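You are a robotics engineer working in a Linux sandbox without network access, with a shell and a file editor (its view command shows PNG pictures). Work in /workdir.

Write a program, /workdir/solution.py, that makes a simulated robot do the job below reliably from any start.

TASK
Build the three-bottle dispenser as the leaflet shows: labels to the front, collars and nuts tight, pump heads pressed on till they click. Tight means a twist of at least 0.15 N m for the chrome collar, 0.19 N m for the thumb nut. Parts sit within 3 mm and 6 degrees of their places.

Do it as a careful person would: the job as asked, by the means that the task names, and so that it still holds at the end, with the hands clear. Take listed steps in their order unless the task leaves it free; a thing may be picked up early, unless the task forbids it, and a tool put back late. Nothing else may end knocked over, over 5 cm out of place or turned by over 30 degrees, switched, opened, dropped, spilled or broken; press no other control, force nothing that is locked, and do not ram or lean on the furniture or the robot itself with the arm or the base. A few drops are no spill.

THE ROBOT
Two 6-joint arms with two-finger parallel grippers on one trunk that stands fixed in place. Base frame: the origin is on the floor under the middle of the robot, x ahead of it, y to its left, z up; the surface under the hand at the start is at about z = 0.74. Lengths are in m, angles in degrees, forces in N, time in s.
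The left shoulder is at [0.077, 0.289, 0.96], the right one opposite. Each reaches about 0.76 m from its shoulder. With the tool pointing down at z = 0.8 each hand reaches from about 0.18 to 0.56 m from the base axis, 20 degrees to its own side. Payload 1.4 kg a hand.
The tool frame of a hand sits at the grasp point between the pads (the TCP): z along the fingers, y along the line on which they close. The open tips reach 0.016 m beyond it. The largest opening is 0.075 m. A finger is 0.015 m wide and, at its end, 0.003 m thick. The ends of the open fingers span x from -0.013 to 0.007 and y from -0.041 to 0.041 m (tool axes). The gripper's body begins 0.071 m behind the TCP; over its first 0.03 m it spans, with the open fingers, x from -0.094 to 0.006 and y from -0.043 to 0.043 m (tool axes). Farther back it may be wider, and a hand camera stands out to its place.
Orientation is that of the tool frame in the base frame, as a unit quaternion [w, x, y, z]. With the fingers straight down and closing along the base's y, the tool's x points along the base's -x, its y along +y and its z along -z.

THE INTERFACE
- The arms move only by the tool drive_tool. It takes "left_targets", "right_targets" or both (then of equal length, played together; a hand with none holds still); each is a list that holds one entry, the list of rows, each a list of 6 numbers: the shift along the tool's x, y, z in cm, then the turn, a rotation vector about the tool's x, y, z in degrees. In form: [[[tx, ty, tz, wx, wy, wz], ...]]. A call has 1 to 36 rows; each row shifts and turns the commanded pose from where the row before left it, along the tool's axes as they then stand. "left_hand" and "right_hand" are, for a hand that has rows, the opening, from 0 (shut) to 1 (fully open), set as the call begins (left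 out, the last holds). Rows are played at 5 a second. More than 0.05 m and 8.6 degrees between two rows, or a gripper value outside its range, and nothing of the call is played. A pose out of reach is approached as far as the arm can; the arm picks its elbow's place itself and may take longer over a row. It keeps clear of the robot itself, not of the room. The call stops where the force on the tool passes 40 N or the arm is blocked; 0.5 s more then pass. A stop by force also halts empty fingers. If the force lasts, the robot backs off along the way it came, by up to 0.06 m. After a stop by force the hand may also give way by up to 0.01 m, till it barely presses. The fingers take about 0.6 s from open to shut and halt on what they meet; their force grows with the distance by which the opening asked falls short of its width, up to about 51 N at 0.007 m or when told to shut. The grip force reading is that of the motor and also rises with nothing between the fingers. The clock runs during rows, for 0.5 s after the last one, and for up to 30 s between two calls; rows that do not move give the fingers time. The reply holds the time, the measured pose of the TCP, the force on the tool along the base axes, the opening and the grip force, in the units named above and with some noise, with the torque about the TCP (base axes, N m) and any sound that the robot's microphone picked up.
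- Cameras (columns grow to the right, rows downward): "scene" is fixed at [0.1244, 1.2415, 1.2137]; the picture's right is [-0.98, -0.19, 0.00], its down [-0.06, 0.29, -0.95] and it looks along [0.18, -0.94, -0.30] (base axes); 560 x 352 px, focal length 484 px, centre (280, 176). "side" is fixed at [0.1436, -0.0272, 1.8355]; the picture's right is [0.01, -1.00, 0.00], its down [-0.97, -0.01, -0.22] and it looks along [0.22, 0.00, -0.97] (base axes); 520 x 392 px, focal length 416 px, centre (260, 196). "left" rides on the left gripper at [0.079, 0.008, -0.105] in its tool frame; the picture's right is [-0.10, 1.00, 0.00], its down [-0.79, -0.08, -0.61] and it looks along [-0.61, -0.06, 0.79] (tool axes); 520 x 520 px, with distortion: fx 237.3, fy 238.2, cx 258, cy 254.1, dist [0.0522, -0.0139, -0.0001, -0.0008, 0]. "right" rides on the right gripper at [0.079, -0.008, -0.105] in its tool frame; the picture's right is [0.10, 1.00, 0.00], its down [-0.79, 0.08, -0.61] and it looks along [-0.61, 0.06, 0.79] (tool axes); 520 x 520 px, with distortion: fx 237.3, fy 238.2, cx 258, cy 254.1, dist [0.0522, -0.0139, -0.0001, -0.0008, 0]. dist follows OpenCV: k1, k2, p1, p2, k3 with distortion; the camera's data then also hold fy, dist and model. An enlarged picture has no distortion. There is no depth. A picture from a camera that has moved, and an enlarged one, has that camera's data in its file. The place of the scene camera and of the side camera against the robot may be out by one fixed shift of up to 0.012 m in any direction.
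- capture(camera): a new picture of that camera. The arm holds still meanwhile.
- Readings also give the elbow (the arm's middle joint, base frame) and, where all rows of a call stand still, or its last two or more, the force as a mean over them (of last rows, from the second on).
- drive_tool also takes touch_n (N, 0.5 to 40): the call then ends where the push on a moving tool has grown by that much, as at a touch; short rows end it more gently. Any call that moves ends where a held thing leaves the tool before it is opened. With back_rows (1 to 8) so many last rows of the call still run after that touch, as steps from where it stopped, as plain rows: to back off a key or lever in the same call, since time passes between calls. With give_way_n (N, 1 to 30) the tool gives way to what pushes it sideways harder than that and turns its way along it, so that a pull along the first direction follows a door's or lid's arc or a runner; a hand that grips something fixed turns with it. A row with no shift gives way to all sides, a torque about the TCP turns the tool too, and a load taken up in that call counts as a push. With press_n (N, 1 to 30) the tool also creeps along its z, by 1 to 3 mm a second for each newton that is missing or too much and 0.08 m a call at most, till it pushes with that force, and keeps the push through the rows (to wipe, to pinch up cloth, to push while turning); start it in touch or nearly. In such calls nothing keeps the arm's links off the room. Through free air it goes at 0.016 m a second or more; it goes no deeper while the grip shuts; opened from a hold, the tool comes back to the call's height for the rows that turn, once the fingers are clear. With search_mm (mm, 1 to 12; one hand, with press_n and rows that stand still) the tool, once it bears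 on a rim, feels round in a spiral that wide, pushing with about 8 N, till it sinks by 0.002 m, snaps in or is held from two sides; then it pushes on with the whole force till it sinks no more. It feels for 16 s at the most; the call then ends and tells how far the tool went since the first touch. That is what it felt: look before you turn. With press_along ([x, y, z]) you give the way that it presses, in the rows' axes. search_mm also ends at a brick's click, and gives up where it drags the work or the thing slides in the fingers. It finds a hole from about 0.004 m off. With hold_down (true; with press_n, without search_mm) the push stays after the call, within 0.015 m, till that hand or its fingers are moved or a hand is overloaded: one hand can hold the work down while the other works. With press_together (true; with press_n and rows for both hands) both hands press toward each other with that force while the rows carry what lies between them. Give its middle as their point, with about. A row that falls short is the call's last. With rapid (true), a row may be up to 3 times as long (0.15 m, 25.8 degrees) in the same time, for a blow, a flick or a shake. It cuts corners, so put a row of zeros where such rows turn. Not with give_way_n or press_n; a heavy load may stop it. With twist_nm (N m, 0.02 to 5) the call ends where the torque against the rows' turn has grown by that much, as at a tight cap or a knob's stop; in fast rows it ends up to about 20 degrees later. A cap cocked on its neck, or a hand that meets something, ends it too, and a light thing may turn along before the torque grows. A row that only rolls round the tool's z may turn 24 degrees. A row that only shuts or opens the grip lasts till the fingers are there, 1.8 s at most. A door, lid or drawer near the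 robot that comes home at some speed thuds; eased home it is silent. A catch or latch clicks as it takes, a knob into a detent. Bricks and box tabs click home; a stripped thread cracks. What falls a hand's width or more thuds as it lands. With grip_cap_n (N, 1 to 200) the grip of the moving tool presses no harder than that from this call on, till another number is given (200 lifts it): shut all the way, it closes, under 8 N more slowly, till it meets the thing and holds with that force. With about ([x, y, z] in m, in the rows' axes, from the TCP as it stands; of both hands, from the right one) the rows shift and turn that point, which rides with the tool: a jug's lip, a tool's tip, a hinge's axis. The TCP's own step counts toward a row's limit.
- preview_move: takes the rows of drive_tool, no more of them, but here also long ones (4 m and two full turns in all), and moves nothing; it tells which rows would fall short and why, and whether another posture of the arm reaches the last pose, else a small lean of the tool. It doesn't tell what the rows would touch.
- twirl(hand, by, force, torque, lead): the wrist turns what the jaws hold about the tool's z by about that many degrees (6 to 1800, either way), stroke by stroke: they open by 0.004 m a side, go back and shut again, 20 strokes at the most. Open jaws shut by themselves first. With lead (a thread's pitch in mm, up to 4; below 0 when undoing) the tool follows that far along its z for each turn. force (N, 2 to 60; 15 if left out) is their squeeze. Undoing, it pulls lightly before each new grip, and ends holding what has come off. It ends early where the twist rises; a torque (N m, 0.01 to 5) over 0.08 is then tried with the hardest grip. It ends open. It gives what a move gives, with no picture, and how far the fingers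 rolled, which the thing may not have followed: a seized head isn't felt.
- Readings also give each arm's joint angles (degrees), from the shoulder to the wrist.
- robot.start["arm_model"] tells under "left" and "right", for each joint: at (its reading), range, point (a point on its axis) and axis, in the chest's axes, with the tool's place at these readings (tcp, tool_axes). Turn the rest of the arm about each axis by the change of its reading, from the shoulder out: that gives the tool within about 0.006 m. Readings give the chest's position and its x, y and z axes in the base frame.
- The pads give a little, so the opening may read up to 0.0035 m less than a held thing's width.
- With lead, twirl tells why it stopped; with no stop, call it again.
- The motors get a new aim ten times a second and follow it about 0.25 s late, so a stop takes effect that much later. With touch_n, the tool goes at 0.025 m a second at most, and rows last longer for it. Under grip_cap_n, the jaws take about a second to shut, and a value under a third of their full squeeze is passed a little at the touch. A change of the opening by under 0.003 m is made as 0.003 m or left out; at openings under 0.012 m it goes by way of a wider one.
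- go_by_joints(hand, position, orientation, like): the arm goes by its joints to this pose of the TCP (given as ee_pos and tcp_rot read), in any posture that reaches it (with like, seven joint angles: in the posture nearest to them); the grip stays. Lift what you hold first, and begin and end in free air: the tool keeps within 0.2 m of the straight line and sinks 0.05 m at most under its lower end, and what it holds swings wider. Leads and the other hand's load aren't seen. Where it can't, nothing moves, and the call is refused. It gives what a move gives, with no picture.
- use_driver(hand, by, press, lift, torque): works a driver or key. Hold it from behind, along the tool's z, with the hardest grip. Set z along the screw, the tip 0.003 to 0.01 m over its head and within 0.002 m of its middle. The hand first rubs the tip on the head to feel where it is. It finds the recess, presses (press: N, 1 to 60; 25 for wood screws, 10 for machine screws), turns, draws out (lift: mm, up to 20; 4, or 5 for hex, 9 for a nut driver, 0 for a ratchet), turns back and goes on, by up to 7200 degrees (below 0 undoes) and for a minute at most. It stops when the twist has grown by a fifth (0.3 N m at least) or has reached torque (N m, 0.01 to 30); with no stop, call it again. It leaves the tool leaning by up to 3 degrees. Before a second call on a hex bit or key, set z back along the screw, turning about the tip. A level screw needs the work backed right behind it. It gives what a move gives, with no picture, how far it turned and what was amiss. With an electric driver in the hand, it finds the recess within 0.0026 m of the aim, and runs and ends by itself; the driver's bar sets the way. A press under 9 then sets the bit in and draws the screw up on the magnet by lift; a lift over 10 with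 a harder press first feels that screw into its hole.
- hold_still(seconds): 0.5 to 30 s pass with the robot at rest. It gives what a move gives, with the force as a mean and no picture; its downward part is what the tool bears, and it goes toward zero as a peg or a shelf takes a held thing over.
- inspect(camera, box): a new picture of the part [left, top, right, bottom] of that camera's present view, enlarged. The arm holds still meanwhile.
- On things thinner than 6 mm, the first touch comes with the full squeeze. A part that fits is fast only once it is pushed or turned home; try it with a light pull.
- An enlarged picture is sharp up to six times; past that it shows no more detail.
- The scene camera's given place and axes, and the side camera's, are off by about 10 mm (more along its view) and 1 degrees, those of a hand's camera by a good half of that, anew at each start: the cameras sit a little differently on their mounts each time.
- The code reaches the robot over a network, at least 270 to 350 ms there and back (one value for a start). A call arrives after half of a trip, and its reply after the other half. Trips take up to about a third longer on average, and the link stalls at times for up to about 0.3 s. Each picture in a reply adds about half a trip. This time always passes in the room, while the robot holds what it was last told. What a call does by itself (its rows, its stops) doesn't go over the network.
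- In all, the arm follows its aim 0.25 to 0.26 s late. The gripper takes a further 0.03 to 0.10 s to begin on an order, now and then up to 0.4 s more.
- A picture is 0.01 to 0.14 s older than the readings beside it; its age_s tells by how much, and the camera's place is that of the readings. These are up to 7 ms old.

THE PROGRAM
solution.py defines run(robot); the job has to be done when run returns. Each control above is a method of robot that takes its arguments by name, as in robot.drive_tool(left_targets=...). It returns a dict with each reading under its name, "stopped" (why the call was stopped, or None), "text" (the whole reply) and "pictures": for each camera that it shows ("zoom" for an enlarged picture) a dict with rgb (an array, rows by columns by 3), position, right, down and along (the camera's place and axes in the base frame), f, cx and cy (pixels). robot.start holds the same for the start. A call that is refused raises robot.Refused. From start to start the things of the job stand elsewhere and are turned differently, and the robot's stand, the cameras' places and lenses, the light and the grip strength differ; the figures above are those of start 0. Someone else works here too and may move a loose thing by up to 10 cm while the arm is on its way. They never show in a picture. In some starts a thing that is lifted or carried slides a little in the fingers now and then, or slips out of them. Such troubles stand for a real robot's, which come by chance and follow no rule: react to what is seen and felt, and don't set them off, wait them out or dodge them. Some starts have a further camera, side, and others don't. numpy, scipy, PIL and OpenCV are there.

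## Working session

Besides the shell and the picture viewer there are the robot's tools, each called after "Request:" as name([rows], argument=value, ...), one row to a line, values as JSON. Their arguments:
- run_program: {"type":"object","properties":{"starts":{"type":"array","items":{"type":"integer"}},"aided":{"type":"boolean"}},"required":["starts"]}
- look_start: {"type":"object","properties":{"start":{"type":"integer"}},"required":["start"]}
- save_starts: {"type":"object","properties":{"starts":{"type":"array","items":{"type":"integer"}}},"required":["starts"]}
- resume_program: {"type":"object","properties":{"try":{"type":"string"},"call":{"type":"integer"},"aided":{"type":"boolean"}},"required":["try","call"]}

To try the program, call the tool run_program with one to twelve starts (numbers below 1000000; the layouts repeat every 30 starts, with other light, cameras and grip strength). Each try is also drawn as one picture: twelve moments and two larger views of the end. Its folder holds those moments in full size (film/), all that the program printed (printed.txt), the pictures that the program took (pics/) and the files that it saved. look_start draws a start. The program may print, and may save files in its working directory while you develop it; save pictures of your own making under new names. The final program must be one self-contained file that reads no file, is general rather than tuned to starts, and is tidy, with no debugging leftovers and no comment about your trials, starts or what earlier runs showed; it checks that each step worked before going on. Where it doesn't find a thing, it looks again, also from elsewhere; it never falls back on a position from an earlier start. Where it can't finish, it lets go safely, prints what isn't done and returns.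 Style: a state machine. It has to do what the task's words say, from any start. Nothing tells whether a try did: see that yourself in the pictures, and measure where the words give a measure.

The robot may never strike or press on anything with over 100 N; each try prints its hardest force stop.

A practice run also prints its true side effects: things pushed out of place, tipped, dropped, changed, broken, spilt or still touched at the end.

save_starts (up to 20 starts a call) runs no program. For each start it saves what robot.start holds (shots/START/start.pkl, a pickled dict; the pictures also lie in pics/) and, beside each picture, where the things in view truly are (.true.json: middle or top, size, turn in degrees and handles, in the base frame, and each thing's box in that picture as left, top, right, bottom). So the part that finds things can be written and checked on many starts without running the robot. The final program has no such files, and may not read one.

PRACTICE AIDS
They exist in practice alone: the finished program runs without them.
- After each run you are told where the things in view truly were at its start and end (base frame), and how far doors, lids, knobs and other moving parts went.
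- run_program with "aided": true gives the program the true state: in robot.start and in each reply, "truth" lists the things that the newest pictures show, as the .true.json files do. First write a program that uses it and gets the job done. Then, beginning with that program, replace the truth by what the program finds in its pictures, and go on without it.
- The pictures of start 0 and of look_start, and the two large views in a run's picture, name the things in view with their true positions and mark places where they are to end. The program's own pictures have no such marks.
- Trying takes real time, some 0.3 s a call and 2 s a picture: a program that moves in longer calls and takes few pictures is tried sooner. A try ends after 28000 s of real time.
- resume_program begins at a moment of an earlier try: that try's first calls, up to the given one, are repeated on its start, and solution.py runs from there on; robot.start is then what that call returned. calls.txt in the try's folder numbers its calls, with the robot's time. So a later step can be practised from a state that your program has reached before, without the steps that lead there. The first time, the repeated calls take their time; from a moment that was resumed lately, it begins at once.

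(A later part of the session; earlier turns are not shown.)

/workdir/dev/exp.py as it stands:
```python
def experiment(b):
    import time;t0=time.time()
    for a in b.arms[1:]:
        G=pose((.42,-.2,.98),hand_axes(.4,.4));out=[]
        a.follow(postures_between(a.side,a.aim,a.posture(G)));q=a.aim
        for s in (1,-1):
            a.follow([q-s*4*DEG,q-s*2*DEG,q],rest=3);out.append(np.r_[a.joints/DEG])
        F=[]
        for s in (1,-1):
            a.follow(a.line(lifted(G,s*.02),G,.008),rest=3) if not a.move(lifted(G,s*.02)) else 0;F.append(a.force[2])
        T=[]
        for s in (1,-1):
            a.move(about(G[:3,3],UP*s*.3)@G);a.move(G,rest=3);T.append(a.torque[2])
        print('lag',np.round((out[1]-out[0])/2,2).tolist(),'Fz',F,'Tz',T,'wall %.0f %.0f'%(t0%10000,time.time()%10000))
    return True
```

```bash
cd /workdir && ls && wc -l src/* dev/* && cat build.py
```

```text
build.py
dev
mont.py
pics
runs
shots
solution.py
src
start0
   147 src/10_geometry.py
   172 src/20_shapes.py
   192 src/30_vision.py
   134 src/40_kinematics.py
   109 src/50_arm.py
   100 src/60_world.py
   124 src/70_plan.py
   253 src/80_job.py
    68 dev/cal0.pkl
     3 dev/cal1.pkl
    42 dev/dims.py
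    15 dev/exp.py
   104 dev/hook.py
    66 dev/kin0.py
    22 dev/lib.py
    72 dev/t1.py
    16 dev/t2.py
    19 dev/t3.py
    18 dev/t4.py
    29 dev/t5.py
    22 dev/t6.py
    14 dev/t7.py
    14 dev/truth.py
    67 dev/vis0.py
  1822 total
import glob,sys
src='\n\n\n'.join(open(f).read().strip('\n') for f in sorted(glob.glob('/workdir/src/*.py')))+'\n'
if sys.argv[1:2]!=['final']:
    r=(sys.argv[1],int(sys.argv[2])) if len(sys.argv)>2 else None
    src+='RESUME=%r\n'%(r,)+open('/workdir/dev/hook.py').read()+open('/workdir/dev/exp.py').read()
compile(src,'solution.py','exec');open('/workdir/solution.py','w').write(src);print(len(src.split('\n')),'lines')
```

```bash
cd /workdir && cat src/00* src/10_geometry.py src/20_shapes.py 2>/dev/null
```

```text
"""Assembles the three-bottle soap dispenser in the leaflet's order.

Each arm first calibrates itself against the dispenser stand with its hand camera. Then a
state machine fetches the parts one by one: bottles, pumps, collars, plate, nuts, heads.
Parts are measured by fitting their outlines to the pictures, before they are gripped,
in the fingers, and again once they are in place.

Lengths are in metres. A pose is a 4 x 4 matrix. A part's frame has its origin in the
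middle of its underside, z up, and its label or spout toward -x.
"""
import cv2
import numpy as np
from scipy.spatial import ConvexHull
from scipy.spatial.transform import Rotation

MM = 0.001
DEG = np.pi / 180
TABLE = 0.74
UP = np.array([0.0, 0.0, 1.0])


# ------------------------------------------------------------------------------ geometry

def rotation(vector):
    return cv2.Rodrigues(np.array(vector, float))[0]


def rotation_vector(matrix):
    return Rotation.from_matrix(matrix[:3, :3]).as_rotvec()


def pose(position=(0, 0, 0), matrix=np.eye(3)):
    result = np.eye(4)
    result[:3, :3], result[:3, 3] = matrix, position
    return result


def inverse(frame):
    return pose(-frame[:3, :3].T @ frame[:3, 3], frame[:3, :3].T)


def carry(frame, points):
    return np.asarray(points) @ frame[:3, :3].T + frame[:3, 3]


def step(twist):
    """The pose made of a shift and a rotation vector."""
    return pose(twist[:3], rotation(twist[3:]))


def twist_of(frame):
    return np.r_[frame[:3, 3], rotation_vector(frame)]


def about(point, vector):
    """The turn by a rotation vector about a point."""
    matrix = rotation(vector)
    return pose(point - matrix @ point, matrix)


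def upright(position, yaw=0.0):
    return pose(position, rotation(UP * yaw))


def lifted(frame, height):
    return pose(UP * height) @ frame


def yaw_of(frame):
    return np.arctan2(frame[1, 0] - frame[0, 1], frame[0, 0] + frame[1, 1])


def tilt_of(frame):
    return np.arccos(np.clip(frame[2, 2], -1, 1))


def wrap(angle):
    return (angle + np.pi) % (2 * np.pi) - np.pi


def distance(a, b):
    """Distance between two poses, seen from above."""
    return np.hypot(*(a[:2, 3] - b[:2, 3]))


def hand_axes(azimuth, pitch, roll=0.0):
    """Tool axes: fingers down, leaning forward by pitch and sideways by roll."""
    down = np.diag([-1.0, 1.0, -1.0])
    return rotation(UP * azimuth) @ rotation([0, -pitch, 0]) @ rotation([roll, 0, 0]) @ down


def line_between(start, end, shift, turn):
    """Poses from start (left out) to end, at most shift and turn apart."""
    vector = rotation_vector(inverse(start) @ end)
    way = end[:3, 3] - start[:3, 3]
    count = int(max(np.linalg.norm(way) / shift, np.linalg.norm(vector) / turn)) + 1
    return [pose(start[:3, 3] + way * share, start[:3, :3] @ rotation(vector * share))
            for share in np.arange(1, count + 1) / count]


def thinned(rows, spacing):
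    """The first of the rows in each cell of a grid."""
    return rows[np.unique(np.round(rows / spacing) + 0.0, axis=0, return_index=True)[1]]


class Solid:
    """A convex body, for lines of sight and for clearances."""

    def __init__(self, corners):
        self.corners = np.array(corners, float)
        hull = ConvexHull(self.corners)
        self.faces, self.triangles = thinned(hull.equations, 1e-5), self.corners[hull.simplices]

    def surface(self, spacing):
        points = list(self.corners)
        for a, b, c in self.triangles:
            count = int(np.linalg.norm([b - a, c - a, c - b], axis=1).max() / spacing) + 1
            points += [a + ((b - a) * i + (c - a) * j) / count
                       for i in range(count + 1) for j in range(count + 1 - i)]
        return thinned(np.array(points), spacing)

    def gap(self, points):
        return (points @ self.faces[:, :3].T + self.faces[:, 3]).max(-1)

    def hides(self, eye, points, margin):
        slope = (points - eye) @ self.faces[:, :3].T
        slope[np.abs(slope) < 1e-9] = 1e-9
        cut = (margin - self.faces[:, :3] @ eye - self.faces[:, 3]) / slope
        enter = np.where(slope < 0, cut, 0).max(1)
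        leave = np.where(slope > 0, cut, 1).min(1)
        return enter < np.minimum(leave, 1)


def box_corners(xs, ys, zs):
    return [(x, y, z) for x in xs for y in ys for z in zs]


def box(xs, ys, zs):
    return Solid(box_corners(xs, ys, zs))


def circle_points(radius, z, centre=(0, 0), count=16):
    angle = (np.arange(count) + 0.5) * 2 * np.pi / count
    return np.c_[centre[0] + radius * np.cos(angle), centre[1] + radius * np.sin(angle),
                 np.full(count, z)]


# -------------------------------------------------------------------------------- shapes

class Shape:
    """The edges and solids of a thing. Its sizes are given in millimetres."""

    def __init__(self, spacing):
        self.spacing = spacing * MM
        self.edges = np.zeros((0, 6))       # points, each with the edge's direction
        self.tubes = []                     # round walls: their outline depends on the eye
        self.solids = []

    def samples(self, start, end):
        length = np.linalg.norm(end - start)
        count = max(2, round(length / self.spacing))
        share = (np.arange(count)[:, None] + 0.5) / count
        return np.c_[start + share * (end - start), np.tile((end - start) / length, (count, 1))]

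    def path(self, *corners):
        corners = np.array(corners) * MM
        self.edges = np.vstack([self.edges] + list(map(self.samples, corners, corners[1:])))
        return self

    def rectangle(self, xs, ys, zs):
        a, b, d, c = box_corners(xs, ys, zs)
        return self.path(a, b, c, d, a)

    def ring(self, radius, z, centre=(0, 0)):
        count = max(12, round(2 * np.pi * radius * MM / self.spacing))
        self.edges = np.vstack([self.edges, np.c_[
            circle_points(radius, z, centre, count) * MM,
            circle_points(1, 0, count=count)[:, [1, 0, 2]] * [-1, 1, 0]]])
        return self

    def block(self, xs, ys, zs):
        self.solids.append(Solid(np.array(box_corners(xs, ys, zs)) * MM))
        return self

    def rounded_block(self, xs, ys, zs, radius):
        inner = np.array(box_corners(*[(a + radius, b - radius) for a, b in (xs, ys, zs)])) * MM
        self.tubes += [(inner[i], inner[i + bit], radius * MM, radius * MM)
                       for i in range(8) for bit in (1, 2, 4) if not i & bit]
        around = np.array([p for p in box_corners(*[(-1, 0, 1)] * 3) if any(p)])
        around = around / np.linalg.norm(around, axis=1, keepdims=True) * radius * MM
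        self.solids.append(Solid((inner[:, None] + around).reshape(-1, 3)))
        return self

    def cone(self, radii, low, high, centre=(0, 0)):
        self.solids.append(Solid(np.vstack([circle_points(radius, z, centre)
                                            for radius, z in zip(radii, (low, high))]) * MM))
        self.tubes.append((np.r_[centre, low] * MM, np.r_[centre, high] * MM,
                           radii[0] * MM, radii[1] * MM))
        return self

    def cylinder(self, radius, low, high, centre=(0, 0)):
        return self.cone((radius, radius), low, high, centre)

    def outline(self, eye):
        """The edge points that the shape itself does not hide from the eye."""
        found = [self.edges]
        for start, end, first, second in self.tubes:
            length = np.linalg.norm(end - start)
            axis = (end - start) / length
            along = (eye - start) @ axis
            toward = eye - start - axis * along
            away = np.linalg.norm(toward) + 1e-9
            ratio = (first + (second - first) * along / length) / away
            for turn in (-1, 1) if abs(ratio) < 1 else ():
                side = rotation(axis * turn * np.arccos(ratio)) @ toward / away
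                found.append(self.samples(start + first * side, end + second * side))
        found = np.vstack(found)
        for solid in self.solids:
            found = found[~solid.hides(eye, found[:, :3], -0.1 * MM)]
        return found


POCKETS = (62, 0, -62)
POSTS = (116, -116)


def stand_shape():
    shape = Shape(5).block((-38, 38), (-132, 132), (0, 24))
    for z in (0, 24):
        shape.rectangle((-38, 38), (-132, 132), (z,))
    for x, y, _ in box_corners((-38, 38), (-132, 132), (0,)):
        shape.path((x, y, 0), (x, y, 24))
    for y in POCKETS:
        shape.rectangle((-34.8, -27.8), (y - 23, y + 23), (24,))
        shape.rectangle((-38,), (y - 26, y + 26), (4.7, 18.1))
    for centre in [(0, y) for y in POSTS]:
        shape.cylinder(6.9, 24, 92, centre).ring(6.9, 92, centre)
        shape.cylinder(3.9, 92, 108.5, centre).ring(3.9, 108.5, centre)
    return shape


def bottle_shape():
    shape = Shape(2.5).rounded_block((-22, 22), (-22, 22), (0, 81), 3.6)
    shape.rectangle((-22,), (-18, 18), (26, 72.5)).block((-8, 8), (-8, 8), (81, 97))
    return shape.cylinder(11.9, 86, 96).ring(11.9, 96).ring(7.2, 97.5)


def pump_shape():
    shape = Shape(1.5).cylinder(2.65, 0, 40).ring(2.65, 0).cone((2.65, 6.1), 40, 46.3)
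    shape.cylinder(6.1, 46.3, 68).cylinder(11, 68, 69.2).ring(11, 69.2)
    shape.cylinder(6.8, 69.2, 81.2).ring(6.8, 81.2)
    return shape.cylinder(4, 81.2, 96).ring(4, 96)


def collar_shape():
    return Shape(2).cylinder(15.8, 0, 13.5).ring(15.8, 0).ring(14.9, 15).ring(7.6, 15)


def nut_shape():
    shape = Shape(2).cylinder(7.9, 0, 4.3).ring(7.9, 0).cylinder(12.9, 4.3, 13).ring(12.9, 4.3)
    return shape.ring(12.2, 14).ring(4.35, 14)


def head_shape():
    shape = Shape(1.5).cylinder(10.9, 0, 10.8).ring(10.9, 0)
    shape.cylinder(12.95, 10.8, 19.4).ring(12.95, 10.8).ring(12.95, 19.4)
    return shape.rounded_block((-31.8, -10), (-3.85, 3.85), (13, 19.35), 1.7)


def plate_shape():
    shape = Shape(4).block((-25, 25), (-132, 132), (0, 2)).rectangle((-25, 25), (-132, 132), (2,))
    for y in POCKETS:
        shape.ring(18.8, 2, (0, y))
    for y in POSTS:
        shape.ring(5.1, 2, (0, y))
    return shape


DECK = Shape(5).block((-200, 165), (-430, 430), (700, 825))
UNSEEN = Shape(5).block((165, 900), (-900, 900), (700, 860))    # the table, until it is surveyed
RACK = Shape(5).block((-24, 24), (-32, 32), (-6, 67))       # around one pump
EASEL = Shape(5)                                            # where the leaflet may lean
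EASEL.solids.append(Solid(np.array(box_corners((170, 500), (-300, 300), (0,))
                                   + box_corners((330, 500), (-300, 300), (280,))) * MM))


def finger_solids(side):
    """One finger in the tool's frame, with its pad at y = 0."""
    levels = [(16, -5.5, 2.2), (-4, -26, 7), (-40, -66, 22), (-52, -100, 27), (-68, -100, 27)]
    slices = [box_corners((back, 6), (0, side * thick), (z,)) for z, back, thick in levels]
    return [Solid(np.array(a + b) * MM) for a, b in zip(slices, slices[1:])]


FINGERS = {side: finger_solids(side) for side in (-1, 1)}
PALM = box((-0.100, 0.010), (-0.048, 0.048), (-0.092, -0.058))
WRIST = Solid(np.vstack([circle_points(0.033, z, (-0.044, 0), 8) for z in (-0.092, -0.2)]))
CAMERA = box((0.068, 0.104), (-0.026, 0.026), (-0.138, -0.100))
EYE = np.array([0.079, 0, -0.105])
FINGERTIP = np.array([5.5, 0, 16]) * MM       # the corner that the hand's camera sees as the tip
FULL_OPENING = 0.075


def hand_solids(tool, opening):
    """The fingers and the palm, as a list of (pose, solids)."""
    return [(tool, [PALM])] + [(tool @ pose((0, side * opening / 2, 0)), FINGERS[side])
                               for side in (-1, 1)]




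FINGER_POINTS = {side: np.vstack([solid.surface(spacing * MM) for solid, spacing
                                  in zip(FINGERS[side], (4, 8, 14, 14))]) for side in (-1, 1)}
BODY_POINTS = np.vstack([solid.surface(16 * MM) for solid in (PALM, WRIST, CAMERA)])


def hand_points(opening):
    """Points all over the hand, in the tool's frame."""
    return np.vstack([BODY_POINTS] + [FINGER_POINTS[side] + (0, side * opening / 2, 0)
                                      for side in (-1, 1)])
```

```bash
cd /workdir && cat src/30_vision.py src/40_kinematics.py
```

```text
# -------------------------------------------------------------------------------- vision

def sample(image, pixels):
    """The image's values at these pixels (an array of any shape, by 2); zero outside of it."""
    flat = pixels.reshape(-1, 2).astype(np.float32)
    padded = np.resize(flat, (len(flat) // 512 + 1, 512, 2))
    values = cv2.remap(image, padded, None, cv2.INTER_LINEAR).reshape(-1, *image.shape[2:])
    return values[:len(flat)].reshape(pixels.shape[:-1] + image.shape[2:])


def hidden(eye, points, bodies):
    """Which points the bodies, each a pose and a list of solids, hide from the eye."""
    covered = np.zeros(len(points), bool)
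    for frame, solids in bodies:
        back = inverse(frame)
        for solid in solids:
            covered |= solid.hides(carry(back, eye), carry(back, points), 0.7 * MM)
    return covered


class View:
    """A picture with its lens. Its pose is the camera's as read, until the arm corrects it."""

    def __init__(self, picture):
        axes = np.array([picture['right'], picture['down'], picture['along']]).T
        self.pose = pose(picture['position'], Rotation.from_matrix(axes).as_matrix())
        self.focal = np.array([picture['f'], picture.get('fy', picture['f'])])
        self.centre = np.array([picture['cx'], picture['cy']]) - 0.5
        self.dist = np.array(picture.get('dist', np.zeros(5)), float)
        self.rgb = np.ascontiguousarray(picture['rgb'])
        self.size = np.array(self.rgb.shape[1::-1])
        self.light = cv2.GaussianBlur((self.rgb.astype(np.float32) / 255) ** 2, (0, 0), 0.7)
        self.hand = []

    def project(self, points):
        local = carry(inverse(self.pose), points)
        depth = np.maximum(local[..., 2], 1e-3)
        x, y = local[..., 0] / depth, local[..., 1] / depth
        square = np.minimum(x * x + y * y, 3)
        k1, k2, p1, p2 = self.dist[:4]
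        gain = 1 + k1 * square + k2 * square ** 2
        return np.stack([x * gain + 2 * p1 * x * y + p2 * (square + 2 * x * x),
                         y * gain + 2 * p2 * x * y + p1 * (square + 2 * y * y)],
                        -1) * self.focal + self.centre

    def rays(self, pixels):
        """Directions through these pixels, in the camera's own axes."""
        flat = ((np.array(pixels, float) - self.centre) / self.focal).reshape(-1, 1, 2)
        flat = cv2.undistortPoints(flat, np.eye(3), self.dist).reshape(-1, 2)
        return np.c_[flat, np.ones(len(flat))]

    def sees(self, points, others=()):
        """Which points lie in the picture, clear of the hand and of the other things."""
        pixels = self.project(points)
        inside = ((pixels > 4) & (pixels < self.size - 5)).all(1)
        return inside & ~hidden(self.pose[:3, 3], points, [*self.hand, *others])

    def scale(self, point):
        """Pixels to the metre at that point."""
        return self.focal[0] / max(carry(inverse(self.pose), point)[2], 0.02)


class Edges:
    """What a picture shows across the outline of a shape at a given pose."""

    def __init__(self, view, shape, frame, pivot, others, reach):
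        local = shape.outline(carry(inverse(frame), view.pose[:3, 3]))
        points, along = carry(frame, local[:, :3]), local[:, 3:] @ frame[:3, :3].T
        seen = view.sees(points, others)
        self.share = seen.mean()
        self.local, points, along = local[seen, :3], points[seen], along[seen]
        self.pixels = view.project(points)
        slopes = np.stack([view.project(points + axis * 1e-5) - self.pixels
                           for axis in np.eye(3)], -1) / 1e-5
        tangent = np.einsum('nij,nj->ni', slopes, along)
        tangent /= np.linalg.norm(tangent, axis=1, keepdims=True) + 1e-9
        normal = tangent[:, ::-1] * [1, -1]
        push = np.einsum('ni,nij->nj', normal, slopes)
        self.jacobian = np.c_[push, np.cross(points - pivot, push)]
        self.noise = np.hypot(0.35, 0.12 * MM * np.linalg.norm(push, axis=1))
        self.offsets = np.arange(-int(reach) - 2, int(reach) + 2.1, 0.5)
        across = self.pixels[:, None] + self.offsets[:, None] * normal[:, None]
        profile = sum(sample(view.light, across + side * tangent[:, None])
                      for side in (-1.5, 0, 1.5)) / 3
        self.offsets = self.offsets[2:-2]
        change = profile[:, 4:] - profile[:, :-4]
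        self.slope = np.linalg.norm(change, axis=2)
        self.contrast = np.linalg.norm(change / (profile[:, 4:] + profile[:, :-4] + 0.03), axis=2)

    def scores(self, twists, slack):
        """How well the outline would lie on edges after each of these small moves."""
        strength = (self.contrast / (self.contrast + 0.15)).astype(np.float32)
        strength = cv2.dilate(strength, np.ones((1, 2 * int(slack) + 1)))
        strength = cv2.GaussianBlur(strength, (4 * int(slack) + 3, 1), 0)
        index = np.round((twists @ self.jacobian.T - self.offsets[0]) * 2).astype(int)
        index = np.clip(index, 0, len(self.offsets) - 1)
        return strength[np.arange(len(strength)), index].sum(1)

    def nearest(self, reach):
        """For each point, the offset of the edge beside it and whether it is distinct."""
        slope = self.slope
        peak = (slope[:, 1:-1] >= slope[:, :-2]) & (slope[:, 1:-1] > slope[:, 2:])
        merit = peak * np.sqrt(self.contrast[:, 1:-1]) * np.exp(
            -0.5 * (self.offsets[1:-1] / reach) ** 2)
        rows, best = np.arange(len(slope)), merit.argmax(1) + 1
        before, top, after = (slope[rows, best + shift] for shift in (-1, 0, 1))
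        offset = self.offsets[best] + 0.25 * (before - after) / np.minimum(
            before - 2 * top + after, -1e-9)
        return offset, (merit.max(1) > 0) & (self.contrast[rows, best] > 0.045)


class Fit:
    """The pose of a shape that puts its outline on the edges in a picture.

    spread holds, as columns, the moves (shift and turn about the pivot) by which the guess may
    be off, each one standard deviation long. quality is the share of the visible outline that
    found its edge.
    """

    def __init__(self, view, shape, guess, spread, others=(), pivot=None):
        self.view, self.shape, self.guess, self.others = view, shape, guess, others
        self.spread = np.diag(spread) if np.ndim(spread) == 1 else spread
        self.spread = self.spread[:, self.spread.any(0)]
        self.pivot = guess[:3, 3] if pivot is None else pivot
        self.pose, self.quality, self.share, self.count = guess, 0.0, 0.0, 0
        self.amounts = np.zeros(self.spread.shape[1])
        if self.search():
            self.refine()

    def edges(self, reach):
        twist = self.spread @ self.amounts
        self.pose = pose(twist[:3]) @ about(self.pivot, twist[3:]) @ self.guess
        return Edges(self.view, self.shape, self.pose, self.pivot + twist[:3], self.others, reach)

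    def search(self):
        """Tries many moves within the spread, and narrows down on the best."""
        edges = self.edges(2)
        if len(edges.local) < 12:
            return False
        width = np.percentile(np.linalg.norm(edges.jacobian @ self.spread, axis=1), 85)
        edges = self.edges(min(3.5 * width + 3, 110))
        random = np.random.default_rng(0)
        pool = random.normal(size=(1500, len(self.amounts))) * 1.3
        for narrow in (0.4, 0.25, 0.15, 0.08):
            score = edges.scores(pool @ self.spread.T, 0.6 * narrow * width) / len(edges.local)
            best = pool[np.argsort(score - 0.004 * (pool ** 2).sum(1))[::-1][:25]]
            pool = np.repeat(best, 30, 0)
            pool += random.normal(size=pool.shape) * narrow * random.random((len(pool), 1))
        self.amounts = best[0]
        return True

    def refine(self):
        for loose in (6, 4, 3, 2, 1.5, 1.5):
            edges = self.edges(12)
            if len(edges.local) < 12:
                self.quality = 0.0
                return
            offset, distinct = edges.nearest(1 + loose * np.median(edges.noise))
            slope = edges.jacobian @ self.spread
            change = np.zeros(len(self.amounts))
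            for _ in range(4):
                miss = (offset - slope @ change) / edges.noise
                weight = distinct / edges.noise ** 2 / (1 + (miss / loose) ** 2) ** 2 / 4
                normal = slope.T @ (weight[:, None] * slope) + np.eye(len(change))
                change = np.linalg.solve(normal, slope.T @ (weight * offset) - self.amounts)
            self.amounts = self.amounts + change
        self.information = edges.jacobian.T @ (weight[:, None] * edges.jacobian)
        self.matched = distinct & (np.abs(miss) < 2.5)
        self.local, self.share = edges.local, edges.share
        self.quality, self.count = self.matched.mean(), self.matched.sum()
        self.twist = self.spread @ self.amounts
        self.edges(2)


def fingertip(view, expected, inward, scale):
    """The pixel of a fingertip's inner corner, or None if it does not stand out clearly."""
    reach, fine = int(16 * MM * scale), 8
    corner = np.maximum(expected.round().astype(int) - reach, 0)
    patch = view.light[corner[1]:corner[1] + 2 * reach, corner[0]:corner[0] + 2 * reach].max(2)
    patch = cv2.resize(patch, None, fx=fine, fy=fine, interpolation=cv2.INTER_CUBIC)
    dark, light = np.percentile(patch[-fine:], 5), np.median(patch)
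    labels = cv2.connectedComponents((patch < (dark + light) / 2).astype(np.uint8))[1]
    if dark > 0.35 * light:
        return None
    rows, columns = np.nonzero(labels == labels[-1, patch[-1].argmin()])
    across = columns[rows == rows.min() + int(1.5 * MM * scale * fine)]
    if rows.min() == 0 or not len(across) or not 2.2 < np.ptp(across) / fine / scale / MM < 4.4:
        return None
    edge = inward * ((inward * across).max() + 0.5)
    return corner + (np.array([edge + 0.5, rows.min()]) / fine - 0.5)


# ---------------------------------------------------------------------------- kinematics

SHOULDERS = {'left': np.array([0.06, 0.3, 0.96]), 'right': np.array([0.06, -0.3, 0.96])}
JOINT_AXES = np.array([[0, 0, 1], [0, 1, 0], [0, 1, 0], [0, 1, 0], [-1, 0, 0], [0, 0, -1]], float)
JOINT_POINTS = np.array([[0, 0, 0], [0.02, 0, 0], [0.02, 0, 0.264], [0.265, 0, 0.324],
                         [0.265, 0, 0.25], [0.265, 0, 0.25]])
JOINT_ZERO = np.array([0, 0, 90, 90, 0, 0]) * DEG
TOOL_AT_ZERO = pose((0.221, 0, 0.0837), hand_axes(0, 0))
JOINT_LOW = np.array([-120, -60, 27, -80, -75, -114]) * DEG
JOINT_HIGH = np.array([120, 114, 168, 86, 75, 114]) * DEG
UPPER_ARM, FOREARM, FOREARM_BEND = 0.264, np.hypot(0.245, 0.06), np.arctan2(0.06, 0.245)


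def forward(side, joints):
    frame = pose(SHOULDERS[side])
    for axis, point, angle in zip(JOINT_AXES, JOINT_POINTS, joints - JOINT_ZERO):
        frame = frame @ about(point, axis * angle)
    return frame @ TOOL_AT_ZERO


def joints_for(side, tool):
    """The joint angles for a tool pose; out of reach, the elbow comes out straight."""
    wrist = carry(tool, (-0.044, 0, -0.1663)) - SHOULDERS[side]
    base = np.arctan2(wrist[1], wrist[0])
    axes = rotation(-UP * base) @ tool[:3, :3]
    swing, pitch = np.arcsin(np.clip(-axes[1, 2], -1, 1)), np.arctan2(axes[0, 2], -axes[2, 2])
    out = np.hypot(*wrist[:2]) - 0.02 - 0.074 * np.sin(pitch)
    high = wrist[2] + 0.074 * np.cos(pitch)
    bend = np.arccos(np.clip((out ** 2 + high ** 2 - UPPER_ARM ** 2 - FOREARM ** 2)
                             / (2 * UPPER_ARM * FOREARM), -1, 1))
    shoulder = np.arctan2(out, high) - np.arctan2(FOREARM * np.sin(bend),
                                                  UPPER_ARM + FOREARM * np.cos(bend))
    elbow = bend + FOREARM_BEND
    roll = np.arctan2(*(hand_axes(0, pitch, -swing).T @ axes)[1::-1, 0])
    return np.array([base, shoulder, elbow, np.pi - pitch - shoulder - elbow, swing, roll])


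def bending(joints):
    """Rough moments of the arm's weight about its joints, in N m."""
    upper = np.sin(joints[1])
    fore = np.sin(joints[1] + joints[2] - FOREARM_BEND)
    hand = np.sin(joints[1:4].sum())
    wrist = 1.6 * hand * np.cos(joints[4]) - 0.25 * np.cos(joints[1:4].sum()) * np.cos(joints[5])
    elbow = wrist + 5 * fore
    return np.array([0, elbow + 8.5 * upper, elbow, wrist,
                     -0.4 * np.sin(joints[4]) + 0.25 * np.sin(joints[5]), 0])


class Calibration:
    """Where a hand's camera truly is, given what the motors read. A Kalman filter learns the
    joints' offsets and sag, the seat of the arm and of the camera, and the joints' play, which
    only holds near the last posture."""

    OFFSET, SAG, BASE, MOUNT, PLAY = (slice(6 * i, 6 * i + 6) for i in range(5))
    DOUBT = np.r_[np.array([1, 1, 1, 2.5, 2, 2]) * DEG,
                  np.array([0, 0.08, 0.1, 0.6, 0.6, 0]) * DEG,
                  0.015, 0.015, 0.008, 0.6 * DEG, 0.8 * DEG, 2.5 * DEG,
                  [5 * MM] * 3, [1.2 * DEG] * 3,
                  np.array([0.22, 0.1, 0.1, 0.2, 0.2, 0.2]) * DEG]

    def __init__(self, side, mount):
        self.side, self.mount = side, mount
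        self.values = np.zeros(30)
        self.covariance = np.diag(self.DOUBT ** 2)
        self.posture = np.zeros(6)

    def nearness(self, joints):
        return np.exp(-(np.linalg.norm(joints - self.posture) / (30 * DEG)) ** 2)

    def seat(self, values):
        shoulder = pose(SHOULDERS[self.side])
        return shoulder @ step(values[self.BASE]) @ inverse(shoulder)

    def error(self, joints, values):
        return (values[self.OFFSET] + values[self.SAG] * bending(joints)
                + values[self.PLAY] * self.nearness(joints))

    def tool(self, joints, values=None):
        values = self.values if values is None else values
        return self.seat(values) @ forward(self.side, joints + self.error(joints, values))

    def camera(self, joints, values=None):
        values = self.values if values is None else values
        return self.tool(joints, values) @ self.mount @ step(values[self.MOUNT])

    def joints(self, tool):
        """What the motors read when the tool truly has this pose."""
        true = joints_for(self.side, inverse(self.seat(self.values)) @ tool)
        return true - self.error(true - self.error(true, self.values), self.values)

    def predict(self, joints, pivot):
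        """Moves the filter to this posture. Returns how the world, seen from the camera, seems
        to shift and turn about the pivot with each value."""
        keep = np.ones(30)
        keep[self.PLAY] = 1.0 if np.allclose(joints, self.posture, atol=0.05 * DEG) else 0.0
        self.values *= keep
        self.covariance = (self.covariance * np.outer(keep, keep)
                           + np.diag((1 - keep ** 2) * self.DOUBT ** 2))
        self.posture = joints
        camera, centre = self.camera(joints), pose(pivot)
        return np.array([twist_of(inverse(centre) @ camera @ inverse(
            self.camera(joints, self.values + unit * 1e-5)) @ centre) / 1e-5
            for unit in np.eye(30)]).T

    def learn(self, slopes, fit):
        expected = slopes @ self.covariance @ slopes.T
        gain = self.covariance @ slopes.T @ np.linalg.inv(expected)
        self.values += gain @ fit.twist
        left = np.linalg.inv(np.linalg.inv(expected) + fit.information)
        self.covariance -= gain @ (expected - left) @ gain.T

    def learn_fingertips(self, view, opening):
        """Sets the camera right against the fingers. Returns whether they were made out."""
        tips = np.array([(FINGERTIP + (0, opening / 2, 0)) * (1, side, 1) for side in (-1, 1)])

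        def expected(values):
            view.pose = self.mount @ step(values[self.MOUNT])
            return view.project(tips).ravel()

        found = [fingertip(view, pixel, inward, view.scale(tips[0]))
                 for pixel, inward in zip(expected(self.values).reshape(2, 2), (1, -1))]
        if any(pixel is None for pixel in found):
            return False
        slopes = np.array([expected(self.values + unit * 1e-5) - expected(self.values)
                           for unit in np.eye(30)]).T / 1e-5
        miss = np.ravel(found) - expected(self.values)
        weight = np.linalg.inv(slopes @ self.covariance @ slopes.T
                               + np.eye(4) * (0.2 * MM * view.scale(tips[0])) ** 2)
        if miss @ weight @ miss > 30:
            return False
        gain = self.covariance @ slopes.T @ weight
        self.values += gain @ miss
        self.covariance -= gain @ slopes @ self.covariance
        return True
```

```bash
cd /workdir && cat src/50_arm.py src/60_world.py
```

```text
# ---------------------------------------------------------------------------------- arms

RUN_UP = np.array([1.1, 0, 0, 0, 1.4, 1.4]) * DEG
RISE = 0.012


class Trouble(Exception):
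    """A step did not work as it should."""


def strain(joints):
    """Grows as joints near their limits, and is infinite beyond them."""
    room = np.minimum(joints - JOINT_LOW, JOINT_HIGH - joints)
    return np.exp(-room / (10 * DEG)).sum() if room.min() > 2 * DEG else np.inf


class Arm:
    """Moves a hand to true poses, making up for the calibration."""

    def __init__(self, robot, side):
        self.robot, self.side = robot, side
        self.read(robot.start)
        self.aim = self.joints      # the posture that was asked for last
        self.lens = View(robot.start['pictures'][side])
        self.calibration = Calibration(side, inverse(forward(side, self.joints)) @ self.lens.pose)

    def read(self, reply):
        turn = Rotation.from_quat(np.roll(reply[self.side + '_tcp_rot'], -1))
        self.joints = joints_for(self.side, pose(reply[self.side + '_ee_pos'], turn.as_matrix()))
        self.opening = reply[self.side + '_gripper_width']
        self.force = np.array(reply.get(self.side + '_mean force', reply[self.side + '_force']))
        self.torque = np.array(reply[self.side + '_wrist_torque'])
        self.stopped, self.text = reply.get('stopped'), reply.get('text', '')

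    @property
    def tool(self):
        return self.calibration.tool(self.joints)

    @property
    def azimuth(self):
        return np.arctan2(-self.tool[0, 1], self.tool[1, 1])

    def posture(self, tool):
        return self.calibration.joints(tool)

    def follow(self, path, opening=None, rest=2, **options):
        """Plays a list of postures and rests for some rows. Returns whether it was stopped."""
        path, pace = [self.aim, *path], 2.9 if options.get('rapid') else 1
        tools = [forward(self.side, self.aim)]
        for joints in path[1:]:
            tools += line_between(tools[-1], forward(self.side, joints), pace * 0.048, pace * 8.5 * DEG)
        rows = [(twist_of(inverse(last) @ tool) / np.repeat([0.01, DEG], 3)).tolist()
                for last, tool in zip(tools, tools[1:])] + [[0.0] * 6] * rest
        if opening is not None:
            options[self.side + '_hand'] = float(min(opening / FULL_OPENING, 1))
        for first in range(0, len(rows), 36):
            options[self.side + '_targets'] = [rows[first:first + 36]]
            self.read(self.robot.drive_tool(**options))
            if self.stopped:
                break
        self.aim = self.joints if self.stopped or 'press_n' in options else path[-1]
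        return bool(self.stopped)

    def line(self, start, goal, stride):
        return [self.posture(tool) for tool in line_between(start, goal, stride, 5 * DEG)]

    def move(self, goal, stride=0.012, **options):
        """Goes straight to a pose. Returns whether it was stopped."""
        return self.follow(self.line(self.calibration.tool(self.aim), goal, stride), **options)

    def arrive(self, goal, rise=RISE, way=None, opening=None):
        """Comes down to a pose from above, always by the same run-up of the joints, so that their
        friction and play come out the same each time. way leads to the top of the descent."""
        top = lifted(goal, rise)
        if way is None:
            way = self.line(self.calibration.tool(self.aim), top, 0.015)
        path = way[:-1] + [way[-1] - RUN_UP / 2] + [way[-1] - RUN_UP] * 2 + [way[-1]]
        if self.follow(path + self.line(top, goal, 0.008), opening):
            raise Trouble('the %s hand met something' % self.side)
        self.aim = self.joints

    def press(self, force, seconds, **options):
        """Pushes straight down."""
        self.follow([], rest=int(5 * seconds), press_n=force,
                    press_along=(-self.tool[2, :3]).tolist(), **options)

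    def grip(self, opening, force=200):
        self.follow([], opening, rest=5 if opening == 0 else 2, grip_cap_n=force)

    def look(self, points=None):
        """A picture from the hand's camera, enlarged on the points if there are any."""
        if points is None:
            view = View(self.robot.capture(camera=self.side)['pictures'][self.side])
        else:
            self.lens.pose = self.calibration.camera(self.joints)
            pixels, size = self.lens.project(points), self.lens.size.min()
            half = np.clip(np.ptp(pixels, axis=0).max() * 0.56 + 10, size / 12, size / 2 - 1)
            middle = np.clip((pixels.min(0) + pixels.max(0)) / 2, half, size - half)
            frame = np.r_[middle - half, middle + half].astype(int).tolist()
            view = View(self.robot.inspect(camera=self.side, box=frame)['pictures']['zoom'])
        self.joints = joints_for(self.side, view.pose @ inverse(self.calibration.mount))
        return self.correct(view)

    def correct(self, view):
        view.pose = self.calibration.camera(self.joints)
        view.hand = hand_solids(self.tool, self.opening)
        return view


# --------------------------------------------------------------------------------- world

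class Kind:
    """How a kind of part is handled. Sizes are given in millimetres.

    width: across the grip; floor: the lowest that the fingers may reach on it; draw: how far it is
    lifted to come free; seat: its height on the stand; drop: its way down from where it is
    clear of everything to the seat; keyed: whether its yaw matters.
    """

    def __init__(self, name, shape, width, floor, draw, seat, drop, keyed=False):
        self.name, self.shape, self.keyed = name, shape, keyed
        self.width, self.floor, self.draw, self.seat, self.drop = np.array(
            [width, floor, draw, seat, drop]) * MM
        self.points = np.vstack([solid.surface(9 * MM) for solid in shape.solids])


BOTTLE = Kind('bottle', bottle_shape(), 23.8, 87.5, 30, 6, 18, keyed=True)
PUMP = Kind('pump', pump_shape(), 14, 71, 80, 36, 68)
COLLAR = Kind('collar', collar_shape(), 31.6, 2.5, 25, 94.7, 39)
PLATE = Kind('plate', plate_shape(), 50, -4, 30, 92, 42, keyed=True)
NUT = Kind('nut', nut_shape(), 25.8, 4, 25, 95, 15)
HEAD = Kind('head', head_shape(), 26, 8, 25, 122, 12, keyed=True)
SPARE = 0.014                           # the fingers open by this much more than a part's width
HOVER = 0.025                           # a hand stops this far above for a look
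STOPOVER = 1.0                          # the cost of putting a part down on the way
PAD = np.array([-1, 0, 10]) * MM        # the point between the pads that meets a part's axis


class Thing:
    def __init__(self, shape, frame, kind=None, colour=None):
        self.shape, self.pose, self.kind, self.colour = shape, frame, kind, colour
        corners = np.vstack([solid.corners for solid in shape.solids])
        self.low, self.high = corners.min(0), corners.max(0)

    def corners(self):
        return carry(self.pose, box_corners(*zip(self.low, self.high)))

    def gap(self, points):
        """The least distance to the points, as far as it is a small one."""
        local = carry(inverse(self.pose), points)
        local = local[((local > self.low - 0.04) & (local < self.high + 0.04)).all(1)]
        return min(solid.gap(local).min(initial=0.04) for solid in self.shape.solids)


def part(kind, frame, colour=None):
    return Thing(kind.shape, frame, kind, colour)


def crowding(points, things, scale):
    """Grows as the points come within some times scale of things or of the table."""
    gaps = np.array([thing.gap(points) for thing in things] + [points[:, 2].min() - TABLE + 2 * MM])
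    return np.exp(-gaps / scale).sum() + 100 * np.sum(gaps < 0.5 * MM)


def grasp(kind, frame, azimuth, pitch, roll=0.0):
    """The tool's pose for holding a part that stands at this pose."""
    axes = hand_axes(azimuth, pitch, roll)
    height = kind.floor + (6 * np.cos(pitch) + 7 * np.sin(pitch)) * MM
    return pose(carry(frame, UP * height) - axes @ PAD, axes)


def viewpoint(target, axes, forward_angle, side_angle, reach):
    """The tool's pose from which its camera sees the target at these angles from the fingers."""
    sight = np.array([-np.tan(forward_angle), np.tan(side_angle), 1])
    return pose(target - axes @ (EYE + reach * sight / np.linalg.norm(sight)), axes)


def postures_between(side, start, end):
    """Postures from start (left out) to end, each within one row of the one before."""
    middle = forward(side, (start + end) / 2)
    way = sum(np.abs(twist_of(inverse(middle) @ forward(side, joints))) for joints in (start, end))
    count = int(max(np.linalg.norm(way[:3]) / 0.025, np.linalg.norm(way[3:]) / (5.5 * DEG))) + 1
    return list(np.linspace(start, end, count + 1)[1:])


def route(arm, goal, points, things):
    """The postures that take the hand, and what it holds, to a pose by a low, clear way."""
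    start, best = arm.tool, (np.inf, None)
    higher = max(start[2, 3], goal[2, 3])
    for height in (0, higher, higher + 0.03, higher + 0.06, higher + 0.1, higher + 0.15):
        stops = [arm.aim]
        for tool in (start, goal):
            if height > tool[2, 3] + 0.005:
                stops.append(np.clip(arm.posture(lifted(tool, height - tool[2, 3])),
                                     JOINT_LOW + 6 * DEG, JOINT_HIGH - 6 * DEG))
        stops.append(arm.posture(goal))
        path = sum((postures_between(arm.side, *pair) for pair in zip(stops, stops[1:])), [])
        checked = np.vstack([path, (np.array([arm.aim] + path[:-1]) + path) / 2])
        cost = 0.01 * len(path) + sum(
            crowding(carry(arm.calibration.tool(joints), points), things, 8 * MM)
            for joints in checked)
        best = min(best, (cost, path), key=lambda option: option[0])
        if best[0] < 0.01 * len(path) + 0.05:
            break
    if best[0] >= 100:
        raise Trouble('no clear way for the %s hand' % arm.side)
    return best[1]
```

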